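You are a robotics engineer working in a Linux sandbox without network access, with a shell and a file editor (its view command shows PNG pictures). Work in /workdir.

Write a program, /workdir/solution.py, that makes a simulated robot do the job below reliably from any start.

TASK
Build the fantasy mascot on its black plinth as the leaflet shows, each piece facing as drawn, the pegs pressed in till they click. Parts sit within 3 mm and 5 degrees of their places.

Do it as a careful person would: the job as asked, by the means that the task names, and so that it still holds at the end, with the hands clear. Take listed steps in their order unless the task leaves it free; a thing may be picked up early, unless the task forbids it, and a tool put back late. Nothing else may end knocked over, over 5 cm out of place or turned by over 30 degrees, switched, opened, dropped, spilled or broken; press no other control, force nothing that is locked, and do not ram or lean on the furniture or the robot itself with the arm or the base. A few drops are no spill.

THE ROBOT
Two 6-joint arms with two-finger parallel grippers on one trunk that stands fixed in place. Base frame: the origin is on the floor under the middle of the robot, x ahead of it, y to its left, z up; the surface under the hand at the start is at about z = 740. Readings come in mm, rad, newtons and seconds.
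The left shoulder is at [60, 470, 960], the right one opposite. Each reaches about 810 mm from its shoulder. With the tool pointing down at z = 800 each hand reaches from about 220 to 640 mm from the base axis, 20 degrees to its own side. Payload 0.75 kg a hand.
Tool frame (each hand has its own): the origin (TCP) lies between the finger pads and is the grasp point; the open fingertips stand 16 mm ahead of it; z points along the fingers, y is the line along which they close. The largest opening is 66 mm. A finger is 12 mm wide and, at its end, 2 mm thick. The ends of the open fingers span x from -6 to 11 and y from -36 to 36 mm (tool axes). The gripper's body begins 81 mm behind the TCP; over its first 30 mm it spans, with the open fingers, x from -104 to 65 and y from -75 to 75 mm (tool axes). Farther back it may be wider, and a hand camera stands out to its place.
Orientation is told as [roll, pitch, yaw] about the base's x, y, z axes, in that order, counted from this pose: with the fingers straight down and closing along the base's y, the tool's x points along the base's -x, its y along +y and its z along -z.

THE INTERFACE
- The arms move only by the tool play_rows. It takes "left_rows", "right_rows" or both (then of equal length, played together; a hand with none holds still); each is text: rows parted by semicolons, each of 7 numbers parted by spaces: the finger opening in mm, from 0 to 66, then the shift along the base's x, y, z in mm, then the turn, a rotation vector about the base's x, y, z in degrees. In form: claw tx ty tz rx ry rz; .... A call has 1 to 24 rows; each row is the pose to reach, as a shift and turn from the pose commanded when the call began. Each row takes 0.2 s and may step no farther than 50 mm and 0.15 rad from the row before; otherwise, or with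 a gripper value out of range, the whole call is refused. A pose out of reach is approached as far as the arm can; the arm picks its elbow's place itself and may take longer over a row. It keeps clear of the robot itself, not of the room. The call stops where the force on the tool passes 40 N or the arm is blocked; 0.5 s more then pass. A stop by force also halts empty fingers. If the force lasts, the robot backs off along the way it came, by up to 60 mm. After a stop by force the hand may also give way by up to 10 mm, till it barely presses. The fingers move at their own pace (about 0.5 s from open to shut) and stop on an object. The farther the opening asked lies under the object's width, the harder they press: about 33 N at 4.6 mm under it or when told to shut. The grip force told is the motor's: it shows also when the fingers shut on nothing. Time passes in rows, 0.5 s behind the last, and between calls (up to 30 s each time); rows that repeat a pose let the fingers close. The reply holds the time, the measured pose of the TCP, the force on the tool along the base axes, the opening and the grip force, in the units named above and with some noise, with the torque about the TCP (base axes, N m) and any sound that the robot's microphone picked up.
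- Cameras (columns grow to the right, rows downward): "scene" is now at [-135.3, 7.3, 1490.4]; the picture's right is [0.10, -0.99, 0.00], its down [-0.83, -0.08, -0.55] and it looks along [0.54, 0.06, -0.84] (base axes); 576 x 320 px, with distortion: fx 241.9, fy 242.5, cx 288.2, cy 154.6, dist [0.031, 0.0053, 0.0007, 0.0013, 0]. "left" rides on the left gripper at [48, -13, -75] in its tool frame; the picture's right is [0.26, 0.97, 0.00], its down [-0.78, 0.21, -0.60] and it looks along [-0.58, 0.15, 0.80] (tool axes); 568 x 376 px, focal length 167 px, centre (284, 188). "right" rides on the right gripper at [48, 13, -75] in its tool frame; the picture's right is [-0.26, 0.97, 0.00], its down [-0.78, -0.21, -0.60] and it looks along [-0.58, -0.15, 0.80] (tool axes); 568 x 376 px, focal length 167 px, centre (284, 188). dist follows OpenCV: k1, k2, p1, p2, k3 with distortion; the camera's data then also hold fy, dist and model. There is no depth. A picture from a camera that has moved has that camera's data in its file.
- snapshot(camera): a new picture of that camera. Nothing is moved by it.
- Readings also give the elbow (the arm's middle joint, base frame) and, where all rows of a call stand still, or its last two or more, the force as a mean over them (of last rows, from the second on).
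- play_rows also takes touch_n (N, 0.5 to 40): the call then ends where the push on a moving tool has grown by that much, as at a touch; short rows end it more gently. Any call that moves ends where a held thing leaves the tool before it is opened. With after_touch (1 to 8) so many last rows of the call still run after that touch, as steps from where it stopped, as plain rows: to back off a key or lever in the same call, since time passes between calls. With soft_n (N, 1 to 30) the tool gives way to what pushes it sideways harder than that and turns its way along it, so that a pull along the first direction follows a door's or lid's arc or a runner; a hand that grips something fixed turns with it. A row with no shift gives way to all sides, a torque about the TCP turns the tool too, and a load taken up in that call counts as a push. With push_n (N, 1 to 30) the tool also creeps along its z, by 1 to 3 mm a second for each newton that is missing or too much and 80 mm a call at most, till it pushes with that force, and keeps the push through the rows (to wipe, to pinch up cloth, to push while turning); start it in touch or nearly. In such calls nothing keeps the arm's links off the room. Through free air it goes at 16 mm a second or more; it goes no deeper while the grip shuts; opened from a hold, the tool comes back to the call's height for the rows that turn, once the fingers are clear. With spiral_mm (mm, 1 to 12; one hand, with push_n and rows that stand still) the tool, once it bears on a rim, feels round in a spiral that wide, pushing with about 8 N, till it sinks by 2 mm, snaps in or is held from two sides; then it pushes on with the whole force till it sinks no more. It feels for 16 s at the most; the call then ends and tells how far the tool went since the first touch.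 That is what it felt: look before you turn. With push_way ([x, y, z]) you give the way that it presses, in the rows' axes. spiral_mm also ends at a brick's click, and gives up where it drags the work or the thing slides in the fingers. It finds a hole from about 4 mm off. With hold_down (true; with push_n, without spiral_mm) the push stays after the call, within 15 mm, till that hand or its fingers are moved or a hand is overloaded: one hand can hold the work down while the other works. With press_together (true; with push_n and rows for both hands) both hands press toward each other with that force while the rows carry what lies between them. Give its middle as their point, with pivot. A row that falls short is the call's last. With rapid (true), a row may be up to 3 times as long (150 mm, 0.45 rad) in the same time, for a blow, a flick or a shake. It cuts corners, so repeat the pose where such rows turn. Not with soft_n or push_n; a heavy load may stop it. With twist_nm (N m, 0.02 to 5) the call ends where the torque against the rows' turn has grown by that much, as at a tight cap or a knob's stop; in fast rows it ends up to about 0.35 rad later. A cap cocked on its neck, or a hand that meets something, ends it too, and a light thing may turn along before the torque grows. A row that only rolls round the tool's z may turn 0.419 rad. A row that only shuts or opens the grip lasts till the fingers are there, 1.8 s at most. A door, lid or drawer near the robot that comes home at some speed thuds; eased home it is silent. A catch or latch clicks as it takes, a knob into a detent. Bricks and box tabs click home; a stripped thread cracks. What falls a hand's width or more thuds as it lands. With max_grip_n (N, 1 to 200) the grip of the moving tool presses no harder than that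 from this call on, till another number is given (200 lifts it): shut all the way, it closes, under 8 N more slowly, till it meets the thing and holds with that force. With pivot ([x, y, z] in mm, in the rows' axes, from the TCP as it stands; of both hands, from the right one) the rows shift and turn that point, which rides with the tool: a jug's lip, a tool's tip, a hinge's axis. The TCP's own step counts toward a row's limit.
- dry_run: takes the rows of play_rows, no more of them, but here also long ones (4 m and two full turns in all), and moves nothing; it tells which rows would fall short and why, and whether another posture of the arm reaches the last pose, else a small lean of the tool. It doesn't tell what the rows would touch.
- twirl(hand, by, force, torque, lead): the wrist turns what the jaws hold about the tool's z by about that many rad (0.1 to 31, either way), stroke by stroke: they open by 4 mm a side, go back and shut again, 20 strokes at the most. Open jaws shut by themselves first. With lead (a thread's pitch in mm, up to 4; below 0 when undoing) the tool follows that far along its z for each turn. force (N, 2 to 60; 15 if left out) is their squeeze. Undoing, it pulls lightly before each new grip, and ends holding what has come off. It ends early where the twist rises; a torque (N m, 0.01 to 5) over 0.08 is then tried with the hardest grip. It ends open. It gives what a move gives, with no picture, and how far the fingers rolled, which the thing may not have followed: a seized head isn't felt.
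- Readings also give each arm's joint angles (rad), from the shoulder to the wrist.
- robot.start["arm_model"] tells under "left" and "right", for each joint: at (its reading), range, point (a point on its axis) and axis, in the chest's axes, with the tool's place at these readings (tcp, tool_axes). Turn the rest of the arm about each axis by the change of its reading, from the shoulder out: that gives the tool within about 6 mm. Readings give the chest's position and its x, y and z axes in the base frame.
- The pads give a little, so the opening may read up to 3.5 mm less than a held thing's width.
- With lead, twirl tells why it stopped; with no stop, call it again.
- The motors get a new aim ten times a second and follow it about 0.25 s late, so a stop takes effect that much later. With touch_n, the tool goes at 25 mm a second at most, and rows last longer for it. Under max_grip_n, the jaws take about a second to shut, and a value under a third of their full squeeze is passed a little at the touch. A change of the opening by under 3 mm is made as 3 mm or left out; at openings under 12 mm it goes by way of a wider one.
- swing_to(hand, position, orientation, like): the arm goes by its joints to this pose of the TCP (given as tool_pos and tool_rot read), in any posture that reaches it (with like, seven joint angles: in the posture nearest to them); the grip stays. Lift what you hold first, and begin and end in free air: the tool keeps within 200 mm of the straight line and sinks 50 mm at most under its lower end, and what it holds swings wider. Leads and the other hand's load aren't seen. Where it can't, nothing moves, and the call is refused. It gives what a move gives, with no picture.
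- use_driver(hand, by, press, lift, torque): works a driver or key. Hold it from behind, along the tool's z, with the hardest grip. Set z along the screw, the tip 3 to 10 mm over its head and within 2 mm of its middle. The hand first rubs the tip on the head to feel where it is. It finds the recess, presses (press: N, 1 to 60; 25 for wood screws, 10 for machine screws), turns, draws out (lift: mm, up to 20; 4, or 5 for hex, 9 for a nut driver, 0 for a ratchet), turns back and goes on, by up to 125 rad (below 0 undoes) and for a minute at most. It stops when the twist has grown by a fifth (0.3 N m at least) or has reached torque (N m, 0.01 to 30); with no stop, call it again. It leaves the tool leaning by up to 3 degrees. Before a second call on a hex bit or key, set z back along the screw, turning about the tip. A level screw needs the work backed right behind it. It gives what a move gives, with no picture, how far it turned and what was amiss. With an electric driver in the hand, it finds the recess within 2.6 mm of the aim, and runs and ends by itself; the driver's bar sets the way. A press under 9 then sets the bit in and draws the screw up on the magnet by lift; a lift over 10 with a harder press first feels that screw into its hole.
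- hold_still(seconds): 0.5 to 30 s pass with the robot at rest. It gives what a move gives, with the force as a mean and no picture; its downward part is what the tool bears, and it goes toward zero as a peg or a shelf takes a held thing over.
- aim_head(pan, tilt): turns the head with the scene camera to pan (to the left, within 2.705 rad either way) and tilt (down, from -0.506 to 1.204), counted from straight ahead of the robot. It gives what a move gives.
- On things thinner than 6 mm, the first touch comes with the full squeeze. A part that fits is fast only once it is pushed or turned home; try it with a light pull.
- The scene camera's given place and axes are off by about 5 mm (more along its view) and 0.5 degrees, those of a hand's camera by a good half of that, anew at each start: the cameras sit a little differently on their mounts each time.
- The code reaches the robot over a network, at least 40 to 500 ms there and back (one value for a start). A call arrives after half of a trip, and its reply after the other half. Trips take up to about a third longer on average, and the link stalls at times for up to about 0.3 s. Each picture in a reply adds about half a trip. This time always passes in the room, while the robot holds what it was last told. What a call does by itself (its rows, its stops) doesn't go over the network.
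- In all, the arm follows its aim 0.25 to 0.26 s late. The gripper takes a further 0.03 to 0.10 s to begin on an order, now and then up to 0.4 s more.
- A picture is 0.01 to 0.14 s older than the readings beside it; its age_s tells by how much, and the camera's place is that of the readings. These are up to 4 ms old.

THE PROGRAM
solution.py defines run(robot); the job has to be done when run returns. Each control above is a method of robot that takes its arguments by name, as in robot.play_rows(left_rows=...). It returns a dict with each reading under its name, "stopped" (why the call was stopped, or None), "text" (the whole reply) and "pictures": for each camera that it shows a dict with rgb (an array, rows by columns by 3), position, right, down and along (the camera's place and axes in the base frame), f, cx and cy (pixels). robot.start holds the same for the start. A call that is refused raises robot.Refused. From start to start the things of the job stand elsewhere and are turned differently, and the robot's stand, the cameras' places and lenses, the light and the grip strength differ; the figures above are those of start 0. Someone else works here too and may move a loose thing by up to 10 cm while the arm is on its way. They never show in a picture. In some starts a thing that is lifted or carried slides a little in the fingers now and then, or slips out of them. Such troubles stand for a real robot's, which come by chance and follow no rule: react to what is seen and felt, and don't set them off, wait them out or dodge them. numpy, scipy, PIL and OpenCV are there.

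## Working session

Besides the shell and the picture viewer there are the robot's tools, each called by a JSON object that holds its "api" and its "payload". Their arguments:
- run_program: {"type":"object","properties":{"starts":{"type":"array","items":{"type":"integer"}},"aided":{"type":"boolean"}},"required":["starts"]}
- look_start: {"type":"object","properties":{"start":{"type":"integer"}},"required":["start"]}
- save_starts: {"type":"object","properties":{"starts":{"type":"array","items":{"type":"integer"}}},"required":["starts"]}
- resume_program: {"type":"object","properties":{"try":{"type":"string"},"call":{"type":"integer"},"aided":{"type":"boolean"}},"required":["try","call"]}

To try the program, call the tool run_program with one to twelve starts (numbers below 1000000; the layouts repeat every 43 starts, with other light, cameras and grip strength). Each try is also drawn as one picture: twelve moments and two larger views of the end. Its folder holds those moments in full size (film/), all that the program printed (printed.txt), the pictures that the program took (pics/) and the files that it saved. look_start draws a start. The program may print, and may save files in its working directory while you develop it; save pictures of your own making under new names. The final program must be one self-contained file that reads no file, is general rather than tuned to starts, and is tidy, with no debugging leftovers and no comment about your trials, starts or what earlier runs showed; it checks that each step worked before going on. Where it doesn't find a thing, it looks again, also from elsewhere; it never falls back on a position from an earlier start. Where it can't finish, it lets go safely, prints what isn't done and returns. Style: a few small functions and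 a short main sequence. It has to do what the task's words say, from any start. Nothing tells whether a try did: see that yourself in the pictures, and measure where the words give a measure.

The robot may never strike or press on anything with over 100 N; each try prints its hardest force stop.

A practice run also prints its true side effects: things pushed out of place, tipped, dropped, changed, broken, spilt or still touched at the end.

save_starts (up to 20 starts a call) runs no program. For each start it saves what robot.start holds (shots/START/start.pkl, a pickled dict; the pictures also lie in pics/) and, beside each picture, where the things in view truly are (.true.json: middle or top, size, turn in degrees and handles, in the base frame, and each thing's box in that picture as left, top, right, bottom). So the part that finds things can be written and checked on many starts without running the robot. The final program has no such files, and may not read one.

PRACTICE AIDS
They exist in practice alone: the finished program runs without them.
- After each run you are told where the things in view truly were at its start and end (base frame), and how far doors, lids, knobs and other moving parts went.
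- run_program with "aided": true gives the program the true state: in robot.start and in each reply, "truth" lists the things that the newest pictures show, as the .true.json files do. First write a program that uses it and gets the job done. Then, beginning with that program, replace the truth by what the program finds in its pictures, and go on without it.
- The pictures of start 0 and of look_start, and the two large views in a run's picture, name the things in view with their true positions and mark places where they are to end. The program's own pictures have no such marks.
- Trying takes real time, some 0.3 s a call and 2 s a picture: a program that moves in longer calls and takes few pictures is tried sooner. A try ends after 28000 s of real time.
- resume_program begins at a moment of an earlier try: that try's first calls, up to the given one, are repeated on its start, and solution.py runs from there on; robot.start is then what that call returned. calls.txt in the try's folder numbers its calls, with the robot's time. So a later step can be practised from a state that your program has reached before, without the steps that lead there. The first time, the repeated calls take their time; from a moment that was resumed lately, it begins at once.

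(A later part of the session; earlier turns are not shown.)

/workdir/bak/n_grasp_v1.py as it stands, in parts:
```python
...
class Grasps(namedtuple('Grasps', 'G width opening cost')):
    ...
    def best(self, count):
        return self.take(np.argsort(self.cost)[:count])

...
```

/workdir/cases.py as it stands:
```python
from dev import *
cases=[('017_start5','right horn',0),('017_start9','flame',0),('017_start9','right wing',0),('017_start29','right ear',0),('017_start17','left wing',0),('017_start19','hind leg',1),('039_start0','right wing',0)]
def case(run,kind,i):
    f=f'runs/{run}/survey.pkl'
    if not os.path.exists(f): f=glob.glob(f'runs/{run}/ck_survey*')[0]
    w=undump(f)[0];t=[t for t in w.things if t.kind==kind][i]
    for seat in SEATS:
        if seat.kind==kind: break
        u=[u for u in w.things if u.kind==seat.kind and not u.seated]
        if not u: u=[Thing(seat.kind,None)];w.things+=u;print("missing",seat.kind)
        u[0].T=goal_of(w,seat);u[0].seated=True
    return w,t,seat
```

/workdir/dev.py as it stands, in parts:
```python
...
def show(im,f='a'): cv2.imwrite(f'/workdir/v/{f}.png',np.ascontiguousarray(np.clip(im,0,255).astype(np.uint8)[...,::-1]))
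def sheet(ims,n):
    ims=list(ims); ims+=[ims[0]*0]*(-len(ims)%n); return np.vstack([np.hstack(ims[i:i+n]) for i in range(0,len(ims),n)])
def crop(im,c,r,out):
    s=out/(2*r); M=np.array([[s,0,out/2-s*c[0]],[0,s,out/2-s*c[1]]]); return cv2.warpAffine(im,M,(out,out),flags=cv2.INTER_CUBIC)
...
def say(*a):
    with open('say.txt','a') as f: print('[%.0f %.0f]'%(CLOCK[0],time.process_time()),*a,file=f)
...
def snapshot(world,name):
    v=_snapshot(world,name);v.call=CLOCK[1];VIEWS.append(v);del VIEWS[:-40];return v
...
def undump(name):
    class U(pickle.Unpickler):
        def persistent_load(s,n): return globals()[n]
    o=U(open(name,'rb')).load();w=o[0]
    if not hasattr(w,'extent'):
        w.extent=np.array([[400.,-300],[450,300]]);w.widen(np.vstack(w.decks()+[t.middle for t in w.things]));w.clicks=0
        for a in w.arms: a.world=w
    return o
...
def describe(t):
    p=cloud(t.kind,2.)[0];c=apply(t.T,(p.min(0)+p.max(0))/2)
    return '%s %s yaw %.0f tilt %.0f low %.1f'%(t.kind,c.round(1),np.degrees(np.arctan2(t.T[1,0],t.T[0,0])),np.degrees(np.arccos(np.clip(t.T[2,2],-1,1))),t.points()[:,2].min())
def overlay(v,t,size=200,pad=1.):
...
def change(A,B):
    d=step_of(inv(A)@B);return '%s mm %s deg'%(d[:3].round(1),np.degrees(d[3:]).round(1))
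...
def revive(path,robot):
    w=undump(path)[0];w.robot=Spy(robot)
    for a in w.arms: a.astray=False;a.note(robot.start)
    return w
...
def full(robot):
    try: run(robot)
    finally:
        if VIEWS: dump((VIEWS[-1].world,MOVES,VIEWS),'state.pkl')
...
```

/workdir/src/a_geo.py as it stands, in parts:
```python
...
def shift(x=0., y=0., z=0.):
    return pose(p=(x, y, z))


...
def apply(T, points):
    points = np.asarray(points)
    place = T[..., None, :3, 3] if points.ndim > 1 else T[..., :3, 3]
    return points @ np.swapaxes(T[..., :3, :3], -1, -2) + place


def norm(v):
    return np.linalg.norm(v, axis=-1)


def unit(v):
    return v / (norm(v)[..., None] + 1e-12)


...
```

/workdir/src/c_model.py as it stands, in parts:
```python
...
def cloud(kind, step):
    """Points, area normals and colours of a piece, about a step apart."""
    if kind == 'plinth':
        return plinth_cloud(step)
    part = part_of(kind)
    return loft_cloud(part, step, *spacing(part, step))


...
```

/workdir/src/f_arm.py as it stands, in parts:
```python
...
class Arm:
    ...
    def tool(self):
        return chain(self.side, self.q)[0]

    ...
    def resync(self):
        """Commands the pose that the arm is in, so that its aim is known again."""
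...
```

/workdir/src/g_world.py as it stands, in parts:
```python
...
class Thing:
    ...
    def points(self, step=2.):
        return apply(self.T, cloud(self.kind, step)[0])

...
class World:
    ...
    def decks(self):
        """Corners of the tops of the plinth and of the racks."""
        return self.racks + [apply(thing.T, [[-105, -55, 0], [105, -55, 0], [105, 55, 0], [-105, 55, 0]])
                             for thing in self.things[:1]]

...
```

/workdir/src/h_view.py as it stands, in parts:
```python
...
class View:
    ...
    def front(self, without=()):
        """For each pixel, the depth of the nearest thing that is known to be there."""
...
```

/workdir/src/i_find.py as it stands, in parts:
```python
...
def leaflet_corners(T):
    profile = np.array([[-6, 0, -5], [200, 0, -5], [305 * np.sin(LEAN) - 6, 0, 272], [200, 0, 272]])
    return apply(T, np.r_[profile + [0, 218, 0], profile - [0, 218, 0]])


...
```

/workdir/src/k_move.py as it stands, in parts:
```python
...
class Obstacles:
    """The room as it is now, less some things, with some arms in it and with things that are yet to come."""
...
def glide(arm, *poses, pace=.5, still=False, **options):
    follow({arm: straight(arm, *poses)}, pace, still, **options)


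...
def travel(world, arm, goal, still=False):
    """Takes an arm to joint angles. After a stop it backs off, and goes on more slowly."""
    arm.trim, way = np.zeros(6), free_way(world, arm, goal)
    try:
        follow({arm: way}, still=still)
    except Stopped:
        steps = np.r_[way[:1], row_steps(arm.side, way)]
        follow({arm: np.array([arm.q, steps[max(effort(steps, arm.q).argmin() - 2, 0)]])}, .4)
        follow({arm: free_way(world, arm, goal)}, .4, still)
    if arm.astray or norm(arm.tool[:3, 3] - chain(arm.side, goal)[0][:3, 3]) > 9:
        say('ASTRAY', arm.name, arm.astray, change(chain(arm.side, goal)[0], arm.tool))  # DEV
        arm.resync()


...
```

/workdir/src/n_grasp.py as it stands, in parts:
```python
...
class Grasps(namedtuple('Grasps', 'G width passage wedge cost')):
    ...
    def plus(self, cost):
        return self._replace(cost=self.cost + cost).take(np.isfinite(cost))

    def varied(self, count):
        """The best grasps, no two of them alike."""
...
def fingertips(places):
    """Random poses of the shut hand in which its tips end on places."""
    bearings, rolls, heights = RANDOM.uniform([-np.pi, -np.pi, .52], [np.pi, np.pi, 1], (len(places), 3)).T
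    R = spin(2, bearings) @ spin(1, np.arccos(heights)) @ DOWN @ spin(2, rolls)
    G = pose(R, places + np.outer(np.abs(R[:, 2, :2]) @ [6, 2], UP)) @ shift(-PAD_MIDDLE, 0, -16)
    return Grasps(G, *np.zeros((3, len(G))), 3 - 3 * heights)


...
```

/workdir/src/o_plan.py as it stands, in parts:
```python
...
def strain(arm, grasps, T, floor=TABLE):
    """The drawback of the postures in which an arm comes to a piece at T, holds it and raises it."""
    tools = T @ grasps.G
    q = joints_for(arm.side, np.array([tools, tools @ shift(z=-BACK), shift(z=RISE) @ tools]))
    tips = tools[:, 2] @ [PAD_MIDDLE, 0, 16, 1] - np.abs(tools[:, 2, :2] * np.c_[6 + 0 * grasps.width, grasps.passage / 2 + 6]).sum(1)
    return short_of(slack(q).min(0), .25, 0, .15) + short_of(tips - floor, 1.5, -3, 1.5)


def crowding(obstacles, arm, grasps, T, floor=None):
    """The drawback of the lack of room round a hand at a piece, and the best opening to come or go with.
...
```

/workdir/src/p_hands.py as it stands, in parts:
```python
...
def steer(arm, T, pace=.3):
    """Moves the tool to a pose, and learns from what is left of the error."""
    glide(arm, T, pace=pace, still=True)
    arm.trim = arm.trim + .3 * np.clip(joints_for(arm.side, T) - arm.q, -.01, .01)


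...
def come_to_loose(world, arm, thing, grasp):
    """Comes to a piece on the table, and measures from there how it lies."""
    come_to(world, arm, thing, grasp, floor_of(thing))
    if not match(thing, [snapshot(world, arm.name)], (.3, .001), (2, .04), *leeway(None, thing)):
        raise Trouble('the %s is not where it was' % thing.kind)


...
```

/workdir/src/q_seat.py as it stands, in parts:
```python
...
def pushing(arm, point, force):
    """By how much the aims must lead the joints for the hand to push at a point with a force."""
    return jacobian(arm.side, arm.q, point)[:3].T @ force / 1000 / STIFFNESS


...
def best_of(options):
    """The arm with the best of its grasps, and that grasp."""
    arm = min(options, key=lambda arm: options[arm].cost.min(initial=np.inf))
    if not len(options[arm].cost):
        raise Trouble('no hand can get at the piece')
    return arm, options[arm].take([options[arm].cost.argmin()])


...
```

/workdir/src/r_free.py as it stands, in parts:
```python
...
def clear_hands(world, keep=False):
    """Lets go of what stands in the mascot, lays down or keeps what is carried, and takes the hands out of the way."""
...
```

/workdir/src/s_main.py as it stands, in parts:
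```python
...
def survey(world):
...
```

{"api": "run_program", "payload": {"starts": [12,5,17,21]}}

```text
start 12: the program ran to its end; ended at 1163 s after 568 calls; force stops 0; side effects: none; picture: runs/041_start12/film.png
truly, at the start (base frame, mm): mascot plinth middle [515.0, -20.0, 751.0], turned -90.0 degrees; mascot body middle [393.0, 167.0, 773.0], turned -85.0 degrees; front leg middle [323.0, 137.0, 749.0], turned 75.0 degrees; front leg middle [666.0, 357.0, 749.0], turned -166.0 degrees; big hind leg middle [713.0, 325.0, 750.0], turned -4.0 degrees; big hind leg middle [414.0, -56.0, 750.0], turned -167.0 degrees; back spine middle [501.0, -168.0, 771.0], turned -93.0 degrees; back spine middle [498.0, -209.0, 771.0], turned 87.0 degrees; back spine middle [497.0, -255.0, 771.0], turned -3.0 degrees; back spine middle [493.0, -300.0, 771.0], turned -93.0 degrees; back spine middle [491.0, -341.0, 771.0], turned 87.0 degrees; ruffed neck middle [705.0, 249.0, 757.0], turned -32.0 degrees; curved tail middle [492.0, 212.0, 748.0], turned 7.0 degrees; left wing middle [363.0, -273.0, 744.0], turned 62.0 degrees; right wing middle [646.0, 12.0, 747.0], turned -129.0 degrees; mascot head middle [521.0, 460.0, 761.0], turned -135.0 degrees
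truly, at the end (base frame, mm): mascot plinth middle [515.0, -20.0, 751.0], turned -90.0 degrees; mascot body middle [393.0, 167.0, 773.0], turned -85.0 degrees; front leg middle [323.0, 137.0, 749.0], turned 75.0 degrees; front leg middle [661.0, 353.0, 749.0], turned -176.0 degrees; big hind leg middle [734.0, 300.0, 750.0], turned 21.0 degrees; big hind leg middle [414.0, -56.0, 750.0], turned -167.0 degrees; back spine middle [501.0, -168.0, 771.0], turned -93.0 degrees; back spine middle [498.0, -209.0, 771.0], turned 87.0 degrees; back spine middle [497.0, -255.0, 771.0], turned -3.0 degrees; back spine middle [493.0, -300.0, 771.0], turned -93.0 degrees; back spine middle [491.0, -341.0, 771.0], turned 87.0 degrees; ruffed neck middle [705.0, 249.0, 757.0], turned -32.0 degrees; curved tail middle [492.0, 212.0, 748.0], turned 7.0 degrees; left wing middle [363.0, -273.0, 744.0], turned 62.0 degrees; right wing middle [672.0, 1.0, 747.0], turned -168.0 degrees; mascot head middle [466.0, 390.0, 762.0], turned -139.0 degrees

start 5: the program ran to its end; ended at 458 s after 258 calls; force stops 0; side effects: none; picture: runs/041_start5/film.png
truly, at the start (base frame, mm): mascot plinth middle [487.0, -5.0, 751.0], turned 45.0 degrees; mascot body middle [402.0, 226.0, 773.0], turned -74.0 degrees; front leg middle [686.0, 300.0, 749.0], turned -157.0 degrees; front leg middle [428.0, 365.0, 749.0], turned -10.0 degrees; big hind leg middle [449.0, 455.0, 750.0], turned -6.0 degrees; big hind leg middle [587.0, 143.0, 750.0], turned 6.0 degrees; back spine middle [440.0, -195.0, 771.0], turned -90.0 degrees; back spine middle [440.0, -237.0, 771.0], turned 90.0 degrees; back spine middle [441.0, -282.0, 771.0], turned 0.0 degrees; back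 spine middle [440.0, -327.0, 771.0], turned -90.0 degrees; back spine middle [440.0, -369.0, 771.0], turned 90.0 degrees; ruffed neck middle [670.0, 363.0, 757.0], turned -139.0 degrees; curved tail middle [667.0, 241.0, 748.0], turned 168.0 degrees; left wing middle [602.0, -471.0, 744.0], turned -126.0 degrees; right wing middle [599.0, -228.0, 800.0], turned -90.0 degrees; mascot head middle [370.0, 392.0, 761.0], turned -52.0 degrees
truly, at the end (base frame, mm): mascot plinth middle [487.0, -5.0, 751.0], turned 45.0 degrees; mascot body middle [402.0, 226.0, 773.0], turned -74.0 degrees; front leg middle [686.0, 300.0, 749.0], turned -157.0 degrees; front leg middle [428.0, 365.0, 749.0], turned -10.0 degrees; big hind leg middle [449.0, 455.0, 750.0], turned -6.0 degrees; big hind leg middle [587.0, 143.0, 750.0], turned 6.0 degrees; back spine middle [441.0, -195.0, 771.0], turned -91.0 degrees; back spine middle [463.0, -464.0, 744.0], turned 52.0 degrees; back spine middle [442.0, -282.0, 771.0], turned -1.0 degrees; back spine middle [440.0, -327.0, 771.0], turned -91.0 degrees; back spine middle [440.0, -369.0, 771.0], turned 89.0 degrees; ruffed neck middle [670.0, 363.0, 757.0], turned -139.0 degrees; curved tail middle [667.0, 241.0, 748.0], turned 168.0 degrees; left wing middle [602.0, -471.0, 744.0], turned -126.0 degrees; right wing middle [382.0, -240.0, 757.0], turned -90.0 degrees; mascot head middle [370.0, 392.0, 761.0], turned -52.0 degrees

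start 17: the program ran to its end; ended at 700 s after 322 calls; force stops 0; side effects: none; picture: runs/041_start17/film.png
truly, at the start (base frame, mm): mascot plinth middle [454.0, 61.0, 751.0], turned -86.0 degrees; mascot body middle [357.0, 305.0, 773.0], turned -104.0 degrees; front leg middle [319.0, 101.0, 749.0], turned 129.0 degrees; front leg middle [556.0, 176.0, 749.0], turned -7.0 degrees; big hind leg middle [565.0, 477.0, 750.0], turned 28.0 degrees; big hind leg middle [295.0, 33.0, 750.0], turned -114.0 degrees; back spine middle [390.0, -95.0, 771.0], turned -90.0 degrees; back spine middle [390.0, -137.0, 771.0], turned 90.0 degrees; back spine middle [391.0, -182.0, 771.0], turned 0.0 degrees; back spine middle [390.0, -227.0, 771.0], turned -90.0 degrees; back spine middle [390.0, -269.0, 771.0], turned 90.0 degrees; ruffed neck middle [465.0, 335.0, 780.0], turned 0.0 degrees; curved tail middle [588.0, 333.0, 748.0], turned -19.0 degrees; left wing middle [621.0, -76.0, 744.0], turned -32.0 degrees; right wing middle [321.0, -243.0, 747.0], turned 151.0 degrees; mascot head middle [341.0, 495.0, 761.0], turned -10.0 degrees
truly, at the end (base frame, mm): mascot plinth middle [454.0, 61.0, 751.0], turned -86.0 degrees; mascot body middle [357.0, 305.0, 773.0], turned -104.0 degrees; front leg middle [319.0, 101.0, 749.0], turned 129.0 degrees; front leg middle [556.0, 176.0, 749.0], turned -7.0 degrees; big hind leg middle [565.0, 477.0, 750.0], turned 28.0 degrees; big hind leg middle [295.0, 33.0, 750.0], turned -114.0 degrees; back spine middle [390.0, -227.0, 771.0], turned -90.0 degrees; back spine middle [390.0, -269.0, 771.0], turned 90.0 degrees; ruffed neck middle [465.0, 335.0, 780.0], turned 0.0 degrees; curved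 tail middle [277.0, 327.0, 748.0], turned -46.0 degrees; left wing middle [269.0, -117.0, 744.0], turned 175.0 degrees; right wing middle [321.0, -243.0, 747.0], turned 151.0 degrees; mascot head middle [341.0, 495.0, 761.0], turned -10.0 degrees; tail flame middle [648.0, 167.0, 747.0], turned -167.0 degrees; left horn middle [272.0, -387.0, 744.0], turned 13.0 degrees; left ear middle [314.0, 160.0, 745.0], turned 170.0 degrees

start 21: the program ran to its end; ended at 553 s after 312 calls; force stops 0; side effects: none; picture: runs/041_start21/film.png
truly, at the start (base frame, mm): mascot plinth middle [465.0, -70.0, 751.0], turned -90.0 degrees; mascot body middle [401.0, 174.0, 773.0], turned -84.0 degrees; front leg middle [561.0, -179.0, 749.0], turned 22.0 degrees; front leg middle [449.0, 349.0, 749.0], turned -138.0 degrees; big hind leg middle [661.0, 118.0, 750.0], turned -43.0 degrees; big hind leg middle [609.0, -9.0, 750.0], turned -137.0 degrees; back spine middle [390.0, -245.0, 771.0], turned -90.0 degrees; back spine middle [390.0, -287.0, 771.0], turned 90.0 degrees; back spine middle [391.0, -332.0, 771.0], turned 0.0 degrees; back spine middle [390.0, -377.0, 771.0], turned -90.0 degrees; back spine middle [390.0, -419.0, 771.0], turned 90.0 degrees; ruffed neck middle [294.0, 7.0, 757.0], turned 162.0 degrees; curved tail middle [645.0, 171.0, 748.0], turned 170.0 degrees; left wing middle [561.0, -431.0, 763.0], turned -67.0 degrees; right wing middle [590.0, -106.0, 747.0], turned -153.0 degrees; mascot head middle [345.0, 393.0, 761.0], turned -6.0 degrees
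truly, at the end (base frame, mm): mascot plinth middle [465.0, -70.0, 751.0], turned -90.0 degrees; mascot body middle [401.0, 174.0, 773.0], turned -84.0 degrees; front leg middle [561.0, -179.0, 749.0], turned 22.0 degrees; front leg middle [449.0, 349.0, 749.0], turned -138.0 degrees; big hind leg middle [675.0, 53.0, 750.0], turned -5.0 degrees; big hind leg middle [609.0, -9.0, 750.0], turned -137.0 degrees; back spine middle [390.0, -245.0, 771.0], turned -90.0 degrees; back spine middle [390.0, -287.0, 771.0], turned 90.0 degrees; back spine middle [391.0, -332.0, 771.0], turned 0.0 degrees; back spine middle [390.0, -377.0, 771.0], turned -90.0 degrees; back spine middle [390.0, -419.0, 771.0], turned 90.0 degrees; ruffed neck middle [294.0, 7.0, 757.0], turned 162.0 degrees; curved tail middle [342.0, 284.0, 748.0], turned 89.0 degrees; left wing middle [561.0, -431.0, 763.0], turned -67.0 degrees; right wing middle [623.0, -542.0, 747.0], turned 5.0 degrees; mascot head middle [345.0, 393.0, 761.0], turned -6.0 degrees
```

```bash
cd /workdir; for s in 12 5 17 21; do echo == $s; ./lg 041_start$s 0 9999 "FOUND|SITE|HARD|BURDEN|PLAN|PUSHED|GOT|TROUBLE|CUT|DRAW|ASTRAY|END" 40 200 | sed 's/np.float64//g'; done
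```

```text
== 12
[60 4] ASTRAY right False [-7.2 -1.1 8.4] mm [-1.1 -0.7 -0.4] deg
[166 17] ASTRAY left False [-6. -3.4 -7.3] mm [0.1 -0.9 0.5] deg
[169 17] ASTRAY left False [6.4 3.7 6.6] mm [0.2 0.4 -0.8] deg
[173 18] ASTRAY left False [-10. -1.5 -7.6] mm [-0.3 -0.9 0.8] deg
[288 36] FOUND 20 [319.339 -458.591 707.88 461.416] []
[288 46] HARD 12.8 hind leg [708.4 328.8 754.2] yaw -4 tilt 89 low 744.1
[288 55] BURDEN 7.679762684424059 3.735950198848671 hind leg [708.4 328.8 754.2] yaw -4 tilt 89 low 744.1 ('push', 'left', 'hind leg')
[323 55] ASTRAY left False [-6.8 -2. 10.3] mm [0.6 -1.2 0.2] deg
[338 58] PUSHED [1. -68. 0.] off [0. 0. -0.] mm [-0. 0. -0.] deg hind leg [722.1 299. 754.2] yaw 57 tilt 89 low 744.1 False
[338 64] BURDEN 19.385936731923437 14.805000832832562 hind leg [718.5 316.8 754.8] yaw 1 tilt 89 low 744.7 ('push', 'left', 'hind leg')
[373 67] PUSHED [-25. -66. 0.] off [24. 0.9 2.9] mm [1.8 -31.4 -1.2] deg hind leg [729.1 304. 754.3] yaw 21 tilt 89 low 744.4 True
[373 72] BURDEN 14.390737586644565 22.183561083871727 hind leg [729.1 304. 754.3] yaw 21 tilt 89 low 744.4 ('set_aside', 'left', 'front leg')
[373 72] PLAN hind leg ((42.0), (17.0), (0.0)) left 1 burden 14.4 cost 21.0 at [-5. 1. 4.] z [0.52 -0.84 0.18] y [0.85 0.5 -0.14] w 32 p 34 wedge 0.01 hind leg [729.1 304
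[397 73] TROUBLE 208 the fingers missed the hind leg ['run', 'fetch', 'pick', 'take_hold']
[413 78] BURDEN 16.341828564719783 21.412738800917346 hind leg [729.1 303.8 754.5] yaw 21 tilt 89 low 744.4 ('set_aside', 'left', 'front leg')
[413 78] PLAN hind leg ((42.0), (17.0), (0.0)) left 1 burden 16.3 cost 23.1 at [-5. 1. 4.] z [0.52 -0.84 0.18] y [-0.85 -0.5 0.14] w 32 p 34 wedge 0.01 hind leg [729.1 30
[438 78] TROUBLE 225 the fingers missed the hind leg ['run', 'fetch', 'pick', 'take_hold']
[454 84] BURDEN 17.468784848299148 18.56837479335045 hind leg [728.6 303.9 754.7] yaw 21 tilt 89 low 744.7 ('push', 'left', 'hind leg')
[454 84] PLAN hind leg ((42.0), (17.0), (0.0)) left 1 burden 17.5 cost 25.2 at [-5. 1. 4.] z [0.52 -0.84 0.18] y [-0.85 -0.5 0.14] w 32 p 34 wedge 0.01 hind leg [728.6 30
[473 84] TROUBLE 242 the fingers missed the hind leg ['run', 'fetch', 'pick', 'take_hold']
[488 90] BURDEN 18.586590301990352 20.442864594390215 hind leg [728.9 303.7 754.9] yaw 21 tilt 89 low 744.9 ('set_aside', 'left', 'front leg')
[488 90] PLAN hind leg ((42.0), (17.0), (0.0)) left 1 burden 18.6 cost 26.6 at [-5. 1. 4.] z [0.52 -0.84 0.18] y [0.85 0.5 -0.14] w 32 p 34 wedge 0.01 hind leg [728.9 303
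[513 90] TROUBLE 260 the fingers missed the hind leg ['run', 'fetch', 'pick', 'take_hold']
[529 95] HARD 30.0 left ear [617.3 -54.2 752.5] yaw 140 tilt 102 low 746.4
[529 98] BURDEN inf 13.442178178336686 left ear [617.3 -54.2 752.5] yaw 140 tilt 102 low 746.4 ('push', 'right', 'left ear')
[552 98] ASTRAY right False [-4.4 -7.9 7.2] mm [0.9 -0.3 0.7] deg
[556 98] ASTRAY left False [2.6 8.6 -6.6] mm [-0.7 0.6 0.5] deg
[569 100] ASTRAY right False [-2.9 7.3 -8.7] mm [-0.6 -0. 0.2] deg
[579 101] PUSHED [27. -56. 0.] off [0. -0. -0.] mm [0. -0. 0.] deg left ear [636.7 -95.9 752.5] yaw 176 tilt 102 low 746.4 False
[579 102] BURDEN inf 22.53118911766157 left ear [632.8 -51.1 753.1] yaw -137 tilt 104 low 747.1 ('push', 'right', 'left ear')
[597 102] ASTRAY right False [-7.9 -1.9 8.3] mm [0.3 -1.1 0. ] deg
[610 104] ASTRAY right False [5.2 1. -7.8] mm [-0.3 0.7 -0.1] deg
[616 105] PUSHED [-29. 39. 0.] off [0. -0. -0.] mm [-0. -0. 0.] deg left ear [613.6 -28.3 753.1] yaw -153 tilt 104 low 747.1 False
[616 106] BURDEN inf 38.27172368364801 left ear [616.5 -29.2 752.7] yaw 143 tilt 103 low 746.7 ('push', 'right', 'left ear')
[632 106] ASTRAY right False [-8.4 -0.8 9.2] mm [0.4 -0.8 0.4] deg
[640 107] PUSHED [2. 30. 0.] off [-1.4 -3.3 -2.2] mm [-0.9 -0.8 1. ] deg left ear [617.9 -23.4 751.6] yaw 136 tilt 104 low 745.5 True
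[640 108] BURDEN inf 39.78676437082427 left ear [617.9 -23.4 751.6] yaw 136 tilt 104 low 745.5 ('push', 'right', 'left ear')
[662 108] ASTRAY right False [-4.1 7.7 8.8] mm [-0.8 -0.7 0.3] deg
[672 108] PUSHED [-4. 35. 0.] off [0. -3.2 -2.8] mm [3.7 -0.5 -0.4] deg left ear [618.7 -20.9 752. ] yaw 126 tilt 104 low 745.9 True
[672 108] BURDEN inf inf left ear [618.7 -20.9 752. ] yaw 126 tilt 104 low 745.9 None
== 5
[132 15] ASTRAY right False [1.3 1.8 -9.6] mm [-0.8 0.2 -0.2] deg
[174 21] ASTRAY left False [2.4 -6. 6.6] mm [0.8 -0.2 -0.2] deg
[189 23] ASTRAY left False [-4.8 1.2 -8.4] mm [-0.5 -0.6 0.3] deg
[261 40] FOUND 20 [350.988 -487.134 692.581 455.099] []
[261 50] HARD 6.9 spine [445.9 -236.7 770.4] yaw 90 tilt 0 low 748.4
[261 51] PLAN spine ((47.0), (0.0), (123.10000000000014)) right 0 burden 0.0 cost 1.1 at [9. -0. 15.] z [0.71 -0. -0.71] y [0. 1. 0.] w 8 p 9 wedge 0.05 spine [445.9 -236
[300 51] DRAW 0.5618954 0.2332324 1.2 188 [-14.2 0.3 -14.8] mm [0.3 0.3 0.1] deg [9.4 1.2 -5.7]
[302 51] GOT spine 7.6
[314 55] HARD 8.9 left horn [409.8 -221. 744.3] yaw 164 tilt 102 low 739.4
[314 57] PLAN left horn ((-80.09999999999997), (-10.0), (199.10000000000002)) right 1 burden 6.0 cost 11.8 at [-2. -9. 29.] z [-0.57 0.81 0.09] y [-0.74 -0.47 -0.48] w 9 
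[332 57] GOT left horn 7.3
[342 58] HARD 30.0 right horn [651.7 -239.1 745. ] yaw -28 tilt 84 low 738.1
[342 66] BURDEN inf 34.58259397020163 right horn [651.7 -239.1 745. ] yaw -28 tilt 84 low 738.1 ('set_aside', 'right', 'right wing')
[382 67] DRAW 0.67519253 0.4339156 2.0 224 [0. 9.9 -21. ] mm [0.2 -0. -0.1] deg [17.9 4.8 -3.6]
[395 73] BURDEN inf 15.23583474597124 right horn [651.7 -239.1 745. ] yaw -28 tilt 84 low 738.1 ('push', 'right', 'right horn')
[412 73] ASTRAY right False [5.6 -0.9 8.1] mm [0.1 0.6 -0.2] deg
[421 75] PUSHED [22. -56. 0.] off [0. 0. -0.] mm [0. 0. -0.] deg right horn [677.4 -256. 745. ] yaw -7 tilt 84 low 738.1 False
[421 81] BURDEN 8.88218267917027 6.982857661736725 right horn [690. -256.9 743.1] yaw -174 tilt 100 low 738.6 ('push', 'right', 'right horn')
[421 81] PLAN right horn ((-80.09999999999991), (10.0), (199.10000000000014)) right 1 burden 8.9 cost 14.4 at [2. 2. 3.] z [-0.68 -0.68 0.27] y [-0.71 0.71 -0.01] w 12 p 
[440 81] GOT right horn 10.5
[458 82] END
== 17
[79 5] ASTRAY right False [2.4 1.6 -8.6] mm [-0.5 0.6 -0.3] deg
[340 37] FOUND 19 [275.277 -387.247 626.384 492.424] ['flame']
[340 51] HARD 11.7 tail [590.2 333.6 750. ] yaw -19 tilt 95 low 741.0
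[340 58] BURDEN 10.116596606434236 5.453173596535577 tail [590.2 333.6 750. ] yaw -19 tilt 95 low 741.0 ('push', 'left', 'tail')
[380 58] ASTRAY left False [-1.5 2.5 8.9] mm [-0.8 0.5 -0.5] deg
[400 61] ASTRAY left False [-3.3 1.8 8.3] mm [-1.1 -0. -0.4] deg
[408 63] PUSHED [-2. -47. 0.] off [0. 0. 0.] mm [0. 0. 0.] deg tail [595.5 319.8 750. ] yaw -37 tilt 95 low 741.0 False
[408 64] PLAN tail ((66.3), (5.684341886080802e-14), (116.50000000000011)) left 1 burden 1.8 cost 6.1 at [25. 2. 56.] z [-0.48 -0.84 0.26] y [-0.87 0.5 0. ] w 17 p 18 wed
[413 64] TROUBLE 208 a pose is out of reach ['run', 'fetch', 'pick', 'take_hold', 'steer', 'glide', 'straight']
[432 66] PLAN tail ((66.3), (5.684341886080802e-14), (116.50000000000011)) left 1 burden 5.6 cost 9.3 at [24. 0. 56.] z [-0.25 -0.93 0.26] y [0.97 -0.26 -0. ] w 16 p 18 w
[458 67] GOT tail 14.8
[470 69] HARD 30.0 left wing [623.9 -76.2 745.2] yaw -31 tilt 75 low 741.1
[470 72] BURDEN inf 23.841176226893708 left wing [623.9 -76.2 745.2] yaw -31 tilt 75 low 741.1 ('push', 'right', 'left wing')
[491 73] ASTRAY right False [9. 0.8 7.5] mm [0.2 1.1 0. ] deg
[500 76] PUSHED [37. -28. 0.] off [-12.3 -3.1 15.8] mm [1.5 14. 3.7] deg left wing [639.2 -102.4 745. ] yaw -47 tilt 75 low 740.9 True
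[500 82] BURDEN 15.492311042736036 20.10203531703133 left wing [639.2 -102.4 745. ] yaw -47 tilt 75 low 740.9 ('push', 'right', 'left wing')
[500 82] PLAN left wing ((-19.800000000000008), (-17.0), (119.80000000000007)) right 1 burden 15.5 cost 20.8 at [4. -8. 35.] z [-0.14 -0.64 -0.76] y [-0.96 -0.1 0.26] w 5
[534 83] TROUBLE 257 the fingers missed the left wing ['run', 'fetch', 'pick', 'take_hold']
[550 83] ASTRAY right False [7.2 -0.3 -5.5] mm [-0.4 0.2 -0.6] deg
[554 91] BURDEN 11.983379868395257 19.047148121685954 left wing [652.1 -113.7 745. ] yaw -53 tilt 75 low 740.9 ('set_aside', 'right', 'right horn')
[554 91] PLAN left wing ((-19.800000000000008), (-17.0), (119.80000000000007)) right 1 burden 12.0 cost 18.3 at [4. -8. 35.] z [-0.14 -0.64 -0.76] y [-0.96 -0.1 0.26] w 5
[585 91] TROUBLE 276 the fingers missed the left wing ['run', 'fetch', 'pick', 'take_hold']
[602 97] BURDEN 13.864199211116508 18.980912236721718 left wing [654.3 -115.8 745. ] yaw -57 tilt 75 low 740.9 ('set_aside', 'right', 'right horn')
[602 97] PLAN left wing ((-19.800000000000008), (-17.0), (119.80000000000007)) right 1 burden 13.9 cost 21.2 at [4. -8. 35.] z [-0.14 -0.64 -0.76] y [-0.96 -0.1 0.26] w 5
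[630 97] TROUBLE 295 the fingers missed the left wing ['run', 'fetch', 'pick', 'take_hold']
[643 97] ASTRAY right False [5.3 3.4 -7.8] mm [-0.9 -0.2 -0.6] deg
[648 105] BURDEN 17.969308190914553 19.068481348437444 left wing [660.3 -123.1 745.3] yaw -62 tilt 75 low 741.2 ('set_aside', 'right', 'right horn')
[648 105] PLAN left wing ((-19.800000000000008), (-17.0), (119.80000000000007)) right 1 burden 18.0 cost 23.8 at [4. -8. 35.] z [-0.14 -0.64 -0.76] y [0.96 0.1 -0.26] w 5
[676 105] GOT left wing 48.1
[700 107] END
== 21
[244 36] FOUND 20 [295.918 -546.242 662.011 395.332] []
[244 42] SITE left ear [373.7 -58.7 747.5] yaw -116 tilt 109 low 741.5 15.254124974247429 0.9613682711729559
[277 45] HARD 30.0 hind leg [662.2 125.2 749.4] yaw -43 tilt 89 low 739.3
[277 49] BURDEN inf 35.69467722506392 hind leg [662.2 125.2 749.4] yaw -43 tilt 89 low 739.3 ('push', 'left', 'hind leg')
[298 49] ASTRAY left False [7.6 4.2 7.9] mm [-0.6 1. 0.1] deg
[316 52] PUSHED [-28. -63. 0.] off [0. 0. -0.] mm [-0. 0. 0.] deg hind leg [643.7 89.2 749.4] yaw -46 tilt 89 low 739.3 False
[316 53] BURDEN inf 44.691573534620915 hind leg [665.5 80.8 749.9] yaw -16 tilt 89 low 739.8 ('set_aside', 'left', 'tail')
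[343 57] BURDEN inf 38.10527534020801 hind leg [665.5 80.8 749.9] yaw -16 tilt 89 low 739.8 ('push', 'left', 'hind leg')
[362 57] ASTRAY left False [4.8 6.5 7.5] mm [-0.6 0.2 0.6] deg
[369 57] PUSHED [-40. -59. 0.] off [3.9 -0.2 -0.8] mm [0.4 -6.2 0.4] deg hind leg [666.6 51.1 749.4] yaw 36 tilt 89 low 739.4 True
[369 58] BURDEN inf inf hind leg [666.6 51.1 749.4] yaw 36 tilt 89 low 739.4 None
[369 58] TROUBLE 230 no hand can get at the hind leg ['run', 'fetch']
[385 59] ASTRAY left False [-4.8 -0.5 -7.6] mm [0.3 -0.5 -0.3] deg
[391 60] BURDEN inf inf hind leg [666.6 51. 749.6] yaw 36 tilt 89 low 739.6 None
[391 60] TROUBLE 239 no hand can get at the hind leg ['run', 'fetch']
[408 62] BURDEN inf 39.74232931379992 hind leg [666.6 51.2 749.9] yaw 36 tilt 89 low 739.9 ('push', 'left', 'hind leg')
[431 64] PUSHED [22. 71. 0.] off [-0.4 0.2 4.2] mm [-0.9 15.2 0.3] deg hind leg [676.2 60.7 750. ] yaw -4 tilt 89 low 740.0 True
[431 65] BURDEN inf inf hind leg [676.2 60.7 750. ] yaw -4 tilt 89 low 740.0 None
[431 65] TROUBLE 259 no hand can get at the hind leg ['run', 'fetch']
[449 65] ASTRAY left False [-5.5 1.2 -7.9] mm [0.3 -0.3 -0.6] deg
[454 66] BURDEN inf inf hind leg [676.5 60.4 749.8] yaw -4 tilt 89 low 739.8 None
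[454 66] TROUBLE 269 no hand can get at the hind leg ['run', 'fetch']
[469 70] HARD 30.0 right wing [592.2 -99.4 747.6] yaw -153 tilt 112 low 740.3
[469 75] BURDEN inf 32.28206763775828 right wing [592.2 -99.4 747.6] yaw -153 tilt 112 low 740.3 ('push', 'right', 'right wing')
[491 76] ASTRAY right False [7.1 3.8 8.1] mm [-0.7 1. 0.5] deg
[498 76] ASTRAY left False [-5.8 2.7 6.8] mm [-0.5 -0.5 -0.2] deg
[501 79] PUSHED [-9. 36. 0.] off [0. -0. 0.] mm [0. 0. 0.] deg right wing [599.1 -81.8 747.6] yaw -159 tilt 112 low 740.3 False
[501 80] PLAN right wing ((-19.80000000000002), (17.0), (119.79999999999995)) right 1 burden 1.5 cost 6.8 at [-0. 2. -13.] z [-0. -0.5 0.87] y [1. -0. -0.] w 7 p 7 wedge 
[508 80] ASTRAY right False [-6.8 0.1 -7.3] mm [0.6 -0.2 -0.1] deg
[521 81] GOT right wing 6.0
[553 89] END
```

```bash
cd /workdir; cat >> cases.py <<'EOF'
def tmap(w,c,r=260,size=500,s=2.):
    im=np.full((700*2,1300*2,3),200,np.uint8)
    P=lambda p:np.stack([(650-p[...,1])*s,(850-p[...,0])*s],-1).astype(np.int32);Q=lambda p:tuple(map(int,P(p)))
    for d in w.decks(): cv2.fillConvexPoly(im,P(d),(150,130,100))
    L=leaflet_corners(w.leaflet);cv2.polylines(im,[P(L[[0,1,5,4]])],True,(0,0,0))
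    pts=np.vstack([u.points(.7) for u in w.things]);col=np.vstack([cloud(u.kind,.7)[2] for u in w.things]);o=np.argsort(pts[:,2])
    u=np.clip(P(pts[o]),0,[2597,1397]);im[u[:,1],u[:,0]]=col[o];im[u[:,1]+1,u[:,0]]=col[o];im[u[:,1],u[:,0]+1]=col[o]
    for p in w.clutter: cv2.circle(im,Q(p),2,(255,0,0),-1)
    for side in(1,-1):
        for R in(600,700): cv2.circle(im,Q(np.array([60,470*side])),int(R*s),(0,160,0))
    return crop(im,P(np.array(c)),r*s,size)
EOF
cat > t.py <<'EOF'
from cases import *
show(sheet([tmap(undump(f'runs/041_start{s}/survey.pkl')[0],c,260,520) for s,c in((12,[600,130]),(21,[580,30]),(17,[580,60]))],3))
EOF
python t.py; ./lg 041_start12 373 440 "match|at grasp|shut" 20; grep -A3 calibration runs/041_start12/say.txt | cut -c1-400; tail -5 runs/041_start12/say.txt | cut -c1-200;  ./lg 041_start17 500 680 "match|at grasp|shut" 30
```

```text
[373 65] match hind leg [0.946] [6083.] [0. 5.8 -1.9] mm [8.4 -0.7 -3.7] deg
[373 67] wide match [0.126] [5883. 5883.] [24. 0.9 2.9] mm [1.8 -31.4 -1.2] deg
[385 73] match hind leg [0.167] [2149.] [0.2 -0.1 -0.2] mm [0.5 -0.1 -0.3] deg
[391 73] at grasp [-3.6 4.2 -6.5] mm [-0.3 -0.5 0.1] deg [-6. 1.5 2.9]
[393 73] at grasp [-4.1 4.7 -6. ] mm [-0.6 -0.6 0. ] deg [-10.5 3.2 3.2]
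[394 73] shut hind leg 49.7 [32.444]
[413 73] match hind leg [0.151] [5424.] [-0.2 0.3 0.5] mm [-0.2 -0. 0.3] deg
[428 78] match hind leg [0.127] [4594.] [-0.3 -0.4 -0.5] mm [-0.2 0.2 0. ] deg
[432 78] at grasp [5.1 -5.8 -5.9] mm [0.5 0.8 0.3] deg [5.6 -1.7 1.4]
[434 78] at grasp [5. -5.5 -5.7] mm [0.8 0.6 -0. ] deg [3.4 -1.1 4.2]
[436 78] shut hind leg 49.7 [32.444]
[80 6] calibration [1.4 2.3 1.4 1.6 1.1 1.1 2.6 1.2 0.6 1.5 1.4 1.1 1.  0.4] [(array([ 0.011, -0.007,  0.002, -0.047,  0.032, -0.07 ]), array([ 0.798, -0.171,  0.725, -0.002,  0.002,  0.002])), (array([ 0.001, -0.01 , -0.005,  0.01 ,  0.029,  0.041]), array([ 0.483, -0.816, -4.256, -0.   , -0.001, -0.   ]))] [[  0.003   1.     -0.014 510.362]
 [ -1.      0.003   0.002 -16.765]
 [  0.002   0.014   1.    766.843]
 [  0.      0.      0.      1.   ]]
[1139 158]   PUSHED [20. 24.  0.] off [ 8.4 -1.1 -2.5] mm [ 0.1 -2.3  0.8] deg right wing [668.2   5.5 752.1] yaw -168 tilt 112 low 744.9 True
[1139 159] BURDEN inf inf right wing [668.2   5.5 752.1] yaw -168 tilt 112 low 744.9 None
[1139 159] TROUBLE 558 no hand can get at the right wing ['run', 'fetch']
[1156 159]   match right wing [0.171] [7970.] [ 0.3  0.2 -0.9] mm [ 0.1 -0.1  0.2] deg
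[1162 159] END
[500 74] match left wing [1.063] [11245.] [-6.9 -6.7 6.2] mm [-12.7 10.2 -12.8] deg
[500 76] wide match [0.121] [12599. 12599.] [-12.3 -3.1 15.8] mm [1.5 14. 3.7] deg
[514 83] match left wing [0.135] [9070.] [-0.1 -0.5 0.1] mm [-0.1 0. -0.1] deg
[525 83] at grasp [-1.2 -2.8 -2. ] mm [0.2 -0.4 -0.1] deg [11.7 6.3 -2.5]
[527 83] at grasp [-1.7 -2.4 -2.2] mm [0.1 -0.5 -0.3] deg [4.2 2. -0.7]
[530 83] shut left wing 0.0 [51.411]
[554 83] match left wing [0.665] [9675.] [7.8 -1.5 -7.3] mm [4.9 -12.1 13.2] deg
[554 86] wide match [0.127] [10352. 10352.] [21.6 -0.4 -3.9] mm [-0.5 -5.8 -1.4] deg
[569 91] match left wing [0.137] [8537.] [-0.3 -0.7 0.3] mm [-0.2 0. -0.1] deg
[576 91] at grasp [-2.5 -2.6 -2.3] mm [0.5 -0.3 0.1] deg [5.4 3. -0.5]
[578 91] at grasp [-1.9 -2.5 -2.2] mm [0.3 -0.2 0.4] deg [-10.3 -5.7 2.1]
[581 91] shut left wing 0.0 [51.411]
[602 92] match left wing [0.124] [12012.] [5.6 0.7 -1.8] mm [-0.1 -3.2 -0.8] deg
[612 97] match left wing [0.136] [8831.] [-0.1 -0.5 -0. ] mm [-0.2 0. -0.1] deg
[621 97] at grasp [-1.8 -0.8 -2.4] mm [-0.2 -0.1 -0. ] deg [-0.4 -0.8 -1.1]
[623 97] at grasp [-2. -1.3 -1.6] mm [0.1 -0.2 0.1] deg [10.7 5.2 -0.7]
[626 97] shut left wing 0.0 [51.411]
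[648 98] match left wing [0.448] [12435.] [11.8 -0.1 -2.3] mm [-0.7 -4.8 -1.1] deg
[648 100] wide match [0.123] [12164. 12164.] [13.4 0.2 -2.5] mm [-0.3 -5.1 -1.3] deg
[660 105] match left wing [0.118] [7003.] [0.2 -0.1 -0. ] mm [-0. 0. 0.1] deg
[669 105] at grasp [3.6 1. -1.2] mm [-0.1 0.3 -0.1] deg [-1.4 -1.5 -0.7]
[671 105] at grasp [2.4 0.5 -1.8] mm [0.1 0.3 0.4] deg [-4.4 -3.1 -0.1]
[674 105] shut left wing 48.1 [51.411]
[676 105] match left wing [0.126] [10621.] [0.1 0.2 -0.6] mm [0.3 -0.2 -0.4] deg
```

View /workdir/v/a.png

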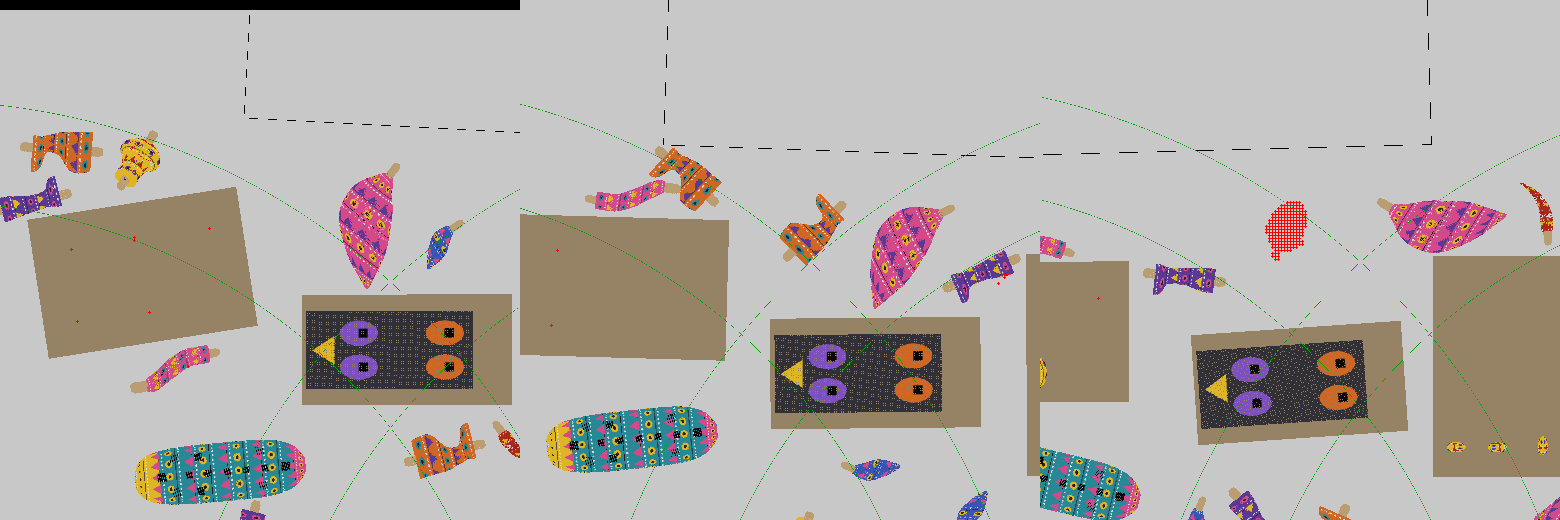

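```bash
cd /workdir; grep -n "" runs/041_start21/calls.txt | awk 'NR>160 && NR<185' | cut -c1-70; grep -B2 FOUND runs/041_start21/say.txt | cut -c1-200; python - <<'EOF'
from dev import *
w=undump('runs/041_start21/survey.pkl')[0]
for t in w.things: print(describe(t))
print([a.reading for a in w.arms])
EOF
```

```text
161:161 232.8 s play_rows
162:162 232.9 s snapshot
163:163 238.7 s play_rows
164:164 238.8 s snapshot
165:165 241.7 s play_rows
166:166 241.8 s snapshot
167:167 244.4 s play_rows
168:168 244.5 s snapshot
169:169 255.0 s play_rows
170:170 255.1 s snapshot
171:171 257.0 s play_rows
172:172 258.4 s play_rows
173:173 259.8 s play_rows
174:174 261.4 s play_rows
175:175 262.8 s play_rows
176:176 263.9 s play_rows
177:177 265.1 s play_rows
178:178 266.7 s play_rows
179:179 266.8 s snapshot
180:180 271.5 s play_rows
181:181 273.5 s play_rows
182:182 275.5 s play_rows
183:183 277.3 s play_rows
184:184 287.1 s play_rows
[244 35]     [ 389. -530.  749.] [('left horn', 0.08), ('left horn', 0.11), ('left horn', 0.11)]
[244 36]     [ 389. -530.  749.] [('left horn', 0.07)]
[244 36] FOUND 20 [ 295.918 -546.242  662.011  395.332] []
plinth [467.  -47.2 762.8] yaw -90 tilt 0 low 762.6
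body [400.9 178.3 772.5] yaw -84 tilt 0 low 738.7
head [343.5 396.7 761.5] yaw -5 tilt 1 low 739.6
left wing [ 566.4 -425.9  763.7] yaw -66 tilt 70 low 758.1
right wing [592.2 -99.4 747.6] yaw -153 tilt 112 low 740.3
neck [294.8  10.2 756.6] yaw 162 tilt 59 low 739.7
hind leg [662.2 125.2 749.4] yaw -43 tilt 89 low 739.3
hind leg [611.1  -2.4 749.7] yaw -137 tilt 89 low 739.7
tail [645.4 178.  748. ] yaw 170 tilt 92 low 739.3
front leg [ 563.4 -172.7  749.6] yaw 23 tilt 90 low 740.3
front leg [447.3 353.6 748.8] yaw -138 tilt 90 low 739.4
flame [ 312.1 -263.3  748.5] yaw -79 tilt 94 low 741.2
spine [ 395.8 -328.4  772.1] yaw -0 tilt 0 low 750.1
spine [ 394.6 -373.1  772. ] yaw -89 tilt 1 low 750.0
spine [ 392.9 -241.4  772. ] yaw -89 tilt 1 low 750.1
spine [ 394.3 -282.6  771.7] yaw 90 tilt 1 low 749.8
spine [ 395.6 -414.9  770.9] yaw 90 tilt 1 low 749.0
left ear [373.7 -58.7 747.5] yaw -116 tilt 109 low 741.5
right ear [ 322.2 -161.2  747.5] yaw -19 tilt 102 low 741.2
right horn [ 640.5 -342.9  749. ] yaw 113 tilt 82 low 742.7
left horn [ 386.1 -543.9  746.1] yaw 113 tilt 101 low 741.7
[array([0.154, 0.507, 1.661, 0.153, 1.103, 0.881]), array([-0.056,  0.806,  1.369, -0.08 ,  1.61 , -0.926])]
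```

```bash
cd /workdir; cp exp.py exp_prep.py; cat > exp.py <<'EOF'
from dev import *
def run(robot):
    w=revive('/workdir/runs/041_start21/survey.pkl',robot)
    for a in w.arms: a.resync()
    get=lambda k,i=0:[t for t in w.things if t.kind==k][i]
    for t,arm,force,stroke in ((get('right wing'),1,6,(0,-30,0)),(get('front leg',1),0,6,(-35,0,0)),(get('front leg',1),0,10,(0,35,0)),(get('right wing'),1,10,(-10,-30,0)),(get('hind leg',1),1,7,(0,-15,0)),(get('tail'),0,7,(0,35,0)),(get('left ear'),1,5,(0,-35,0)),(get('right horn'),1,7,(0,-35,0))):
      try:
        arm=w.arms[arm];stroke=np.array(stroke,float)
        pts=t.points(1.);nrm=unit(cloud(t.kind,1.)[1])@t.T[:3,:3].T
        ok=(nrm[:,2]>.95)&(norm(pts-t.middle)<22);ok&=pts[:,2]>pts[ok,2].max()-2.5
        ways=fingertips(RANDOM.choice(pts[ok],1500));ways=ways._replace(G=inv(t.T)@ways.G)
        ways=ways.plus(strain(arm,ways,t.T));ways=ways.plus(strain(arm,ways,shift(*stroke)@t.T)).varied(80)
        way=best_of({arm:ways.plus(crowding(Obstacles(w,[t]),arm,ways,t.T)[0])})[1]
        come_to_loose(w,arm,t,way);T=t.T@way.G[0];before=t.T;m=t.middle
        for _ in range(2): steer(arm,T@shift(z=-10),.4)
        glide(arm,T,pace=.15);tip=lambda:apply(arm.tool,np.array([4,0,16.]))
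        say('touch',change(T,arm.tool),arm.force);t0=tip()
        arm.trim=arm.trim+pushing(arm,tip(),-force*UP);glide(arm,T,pace=.15);say('pressed',tip()-t0,arm.force)
        glide(arm,shift(*stroke)@T,pace=.1);say('dragged',tip()-t0,arm.force);v=snapshot(w,arm.name)
        arm.trim=np.zeros(6);glide(arm,shift(z=15)@arm.tool,shift(z=15)@arm.tool@shift(z=-30),pace=.3)
        V=[snapshot(w,arm.name)];best=None
        for k in(1,.5,0):
            u=Thing(t.kind,shift(*k*stroke)@before);r=fit([[u]],V,[(8,.2)],(3,3,2,2,1.4,1,1),(.3,.001),[V[0].front([t])])
            if best is None or r.misfit[0]<best[0]: best=r.misfit[0],u.T
        t.T=best[1];say('RESULT',t.kind,force,stroke,'tilt %.0f'%np.degrees(np.arccos(-T[2,2])),'misfit %.2f'%best[0],(t.middle-m).round(),change(before,t.T))
      except Trouble as e: say('TROUBLE',e)
    clear_hands(w)
EOF
sed -i 's/goal)\[0\]\[:3, 3\]) > 9:/goal)[0][:3, 3]) > 17:/' src/k_move.py
```

```text
(no output)
```

{"api": "resume_program", "payload": {"try": "041_start21", "call": 168}}

```text
start 21: the program ran to its end; ended at 388 s after 87 calls; force stops 0; side effects: none; picture: runs/042_start21/film.png
truly, at the start (base frame, mm): mascot plinth middle [465.0, -70.0, 751.0], turned -90.0 degrees; mascot body middle [401.0, 174.0, 773.0], turned -84.0 degrees; front leg middle [561.0, -179.0, 749.0], turned 22.0 degrees; front leg middle [449.0, 349.0, 749.0], turned -138.0 degrees; big hind leg middle [661.0, 118.0, 750.0], turned -43.0 degrees; big hind leg middle [609.0, -9.0, 750.0], turned -137.0 degrees; back spine middle [390.0, -245.0, 771.0], turned -90.0 degrees; back spine middle [390.0, -287.0, 771.0], turned 90.0 degrees; back spine middle [391.0, -332.0, 771.0], turned 0.0 degrees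; back spine middle [390.0, -377.0, 771.0], turned -90.0 degrees; back spine middle [390.0, -419.0, 771.0], turned 90.0 degrees; ruffed neck middle [294.0, 7.0, 757.0], turned 162.0 degrees; curved tail middle [645.0, 171.0, 748.0], turned 170.0 degrees; left wing middle [561.0, -431.0, 763.0], turned -67.0 degrees; right wing middle [590.0, -106.0, 747.0], turned -153.0 degrees; mascot head middle [345.0, 393.0, 761.0], turned -6.0 degrees
truly, at the end (base frame, mm): mascot plinth middle [465.0, -70.0, 751.0], turned -90.0 degrees; mascot body middle [401.0, 174.0, 773.0], turned -84.0 degrees; front leg middle [558.0, -184.0, 749.0], turned 25.0 degrees; front leg middle [446.0, 356.0, 749.0], turned -137.0 degrees; big hind leg middle [661.0, 118.0, 750.0], turned -43.0 degrees; big hind leg middle [613.0, -4.0, 750.0], turned -139.0 degrees; back spine middle [391.0, -245.0, 771.0], turned -90.0 degrees; back spine middle [390.0, -287.0, 771.0], turned 90.0 degrees; back spine middle [391.0, -332.0, 771.0], turned 0.0 degrees; back spine middle [390.0, -377.0, 771.0], turned -90.0 degrees; back spine middle [390.0, -419.0, 771.0], turned 90.0 degrees; ruffed neck middle [294.0, 7.0, 757.0], turned 162.0 degrees; curved tail middle [647.0, 173.0, 748.0], turned 170.0 degrees; left wing middle [561.0, -432.0, 763.0], turned -67.0 degrees; right wing middle [590.0, -107.0, 747.0], turned -154.0 degrees; mascot head middle [345.0, 393.0, 761.0], turned -6.0 degrees
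```

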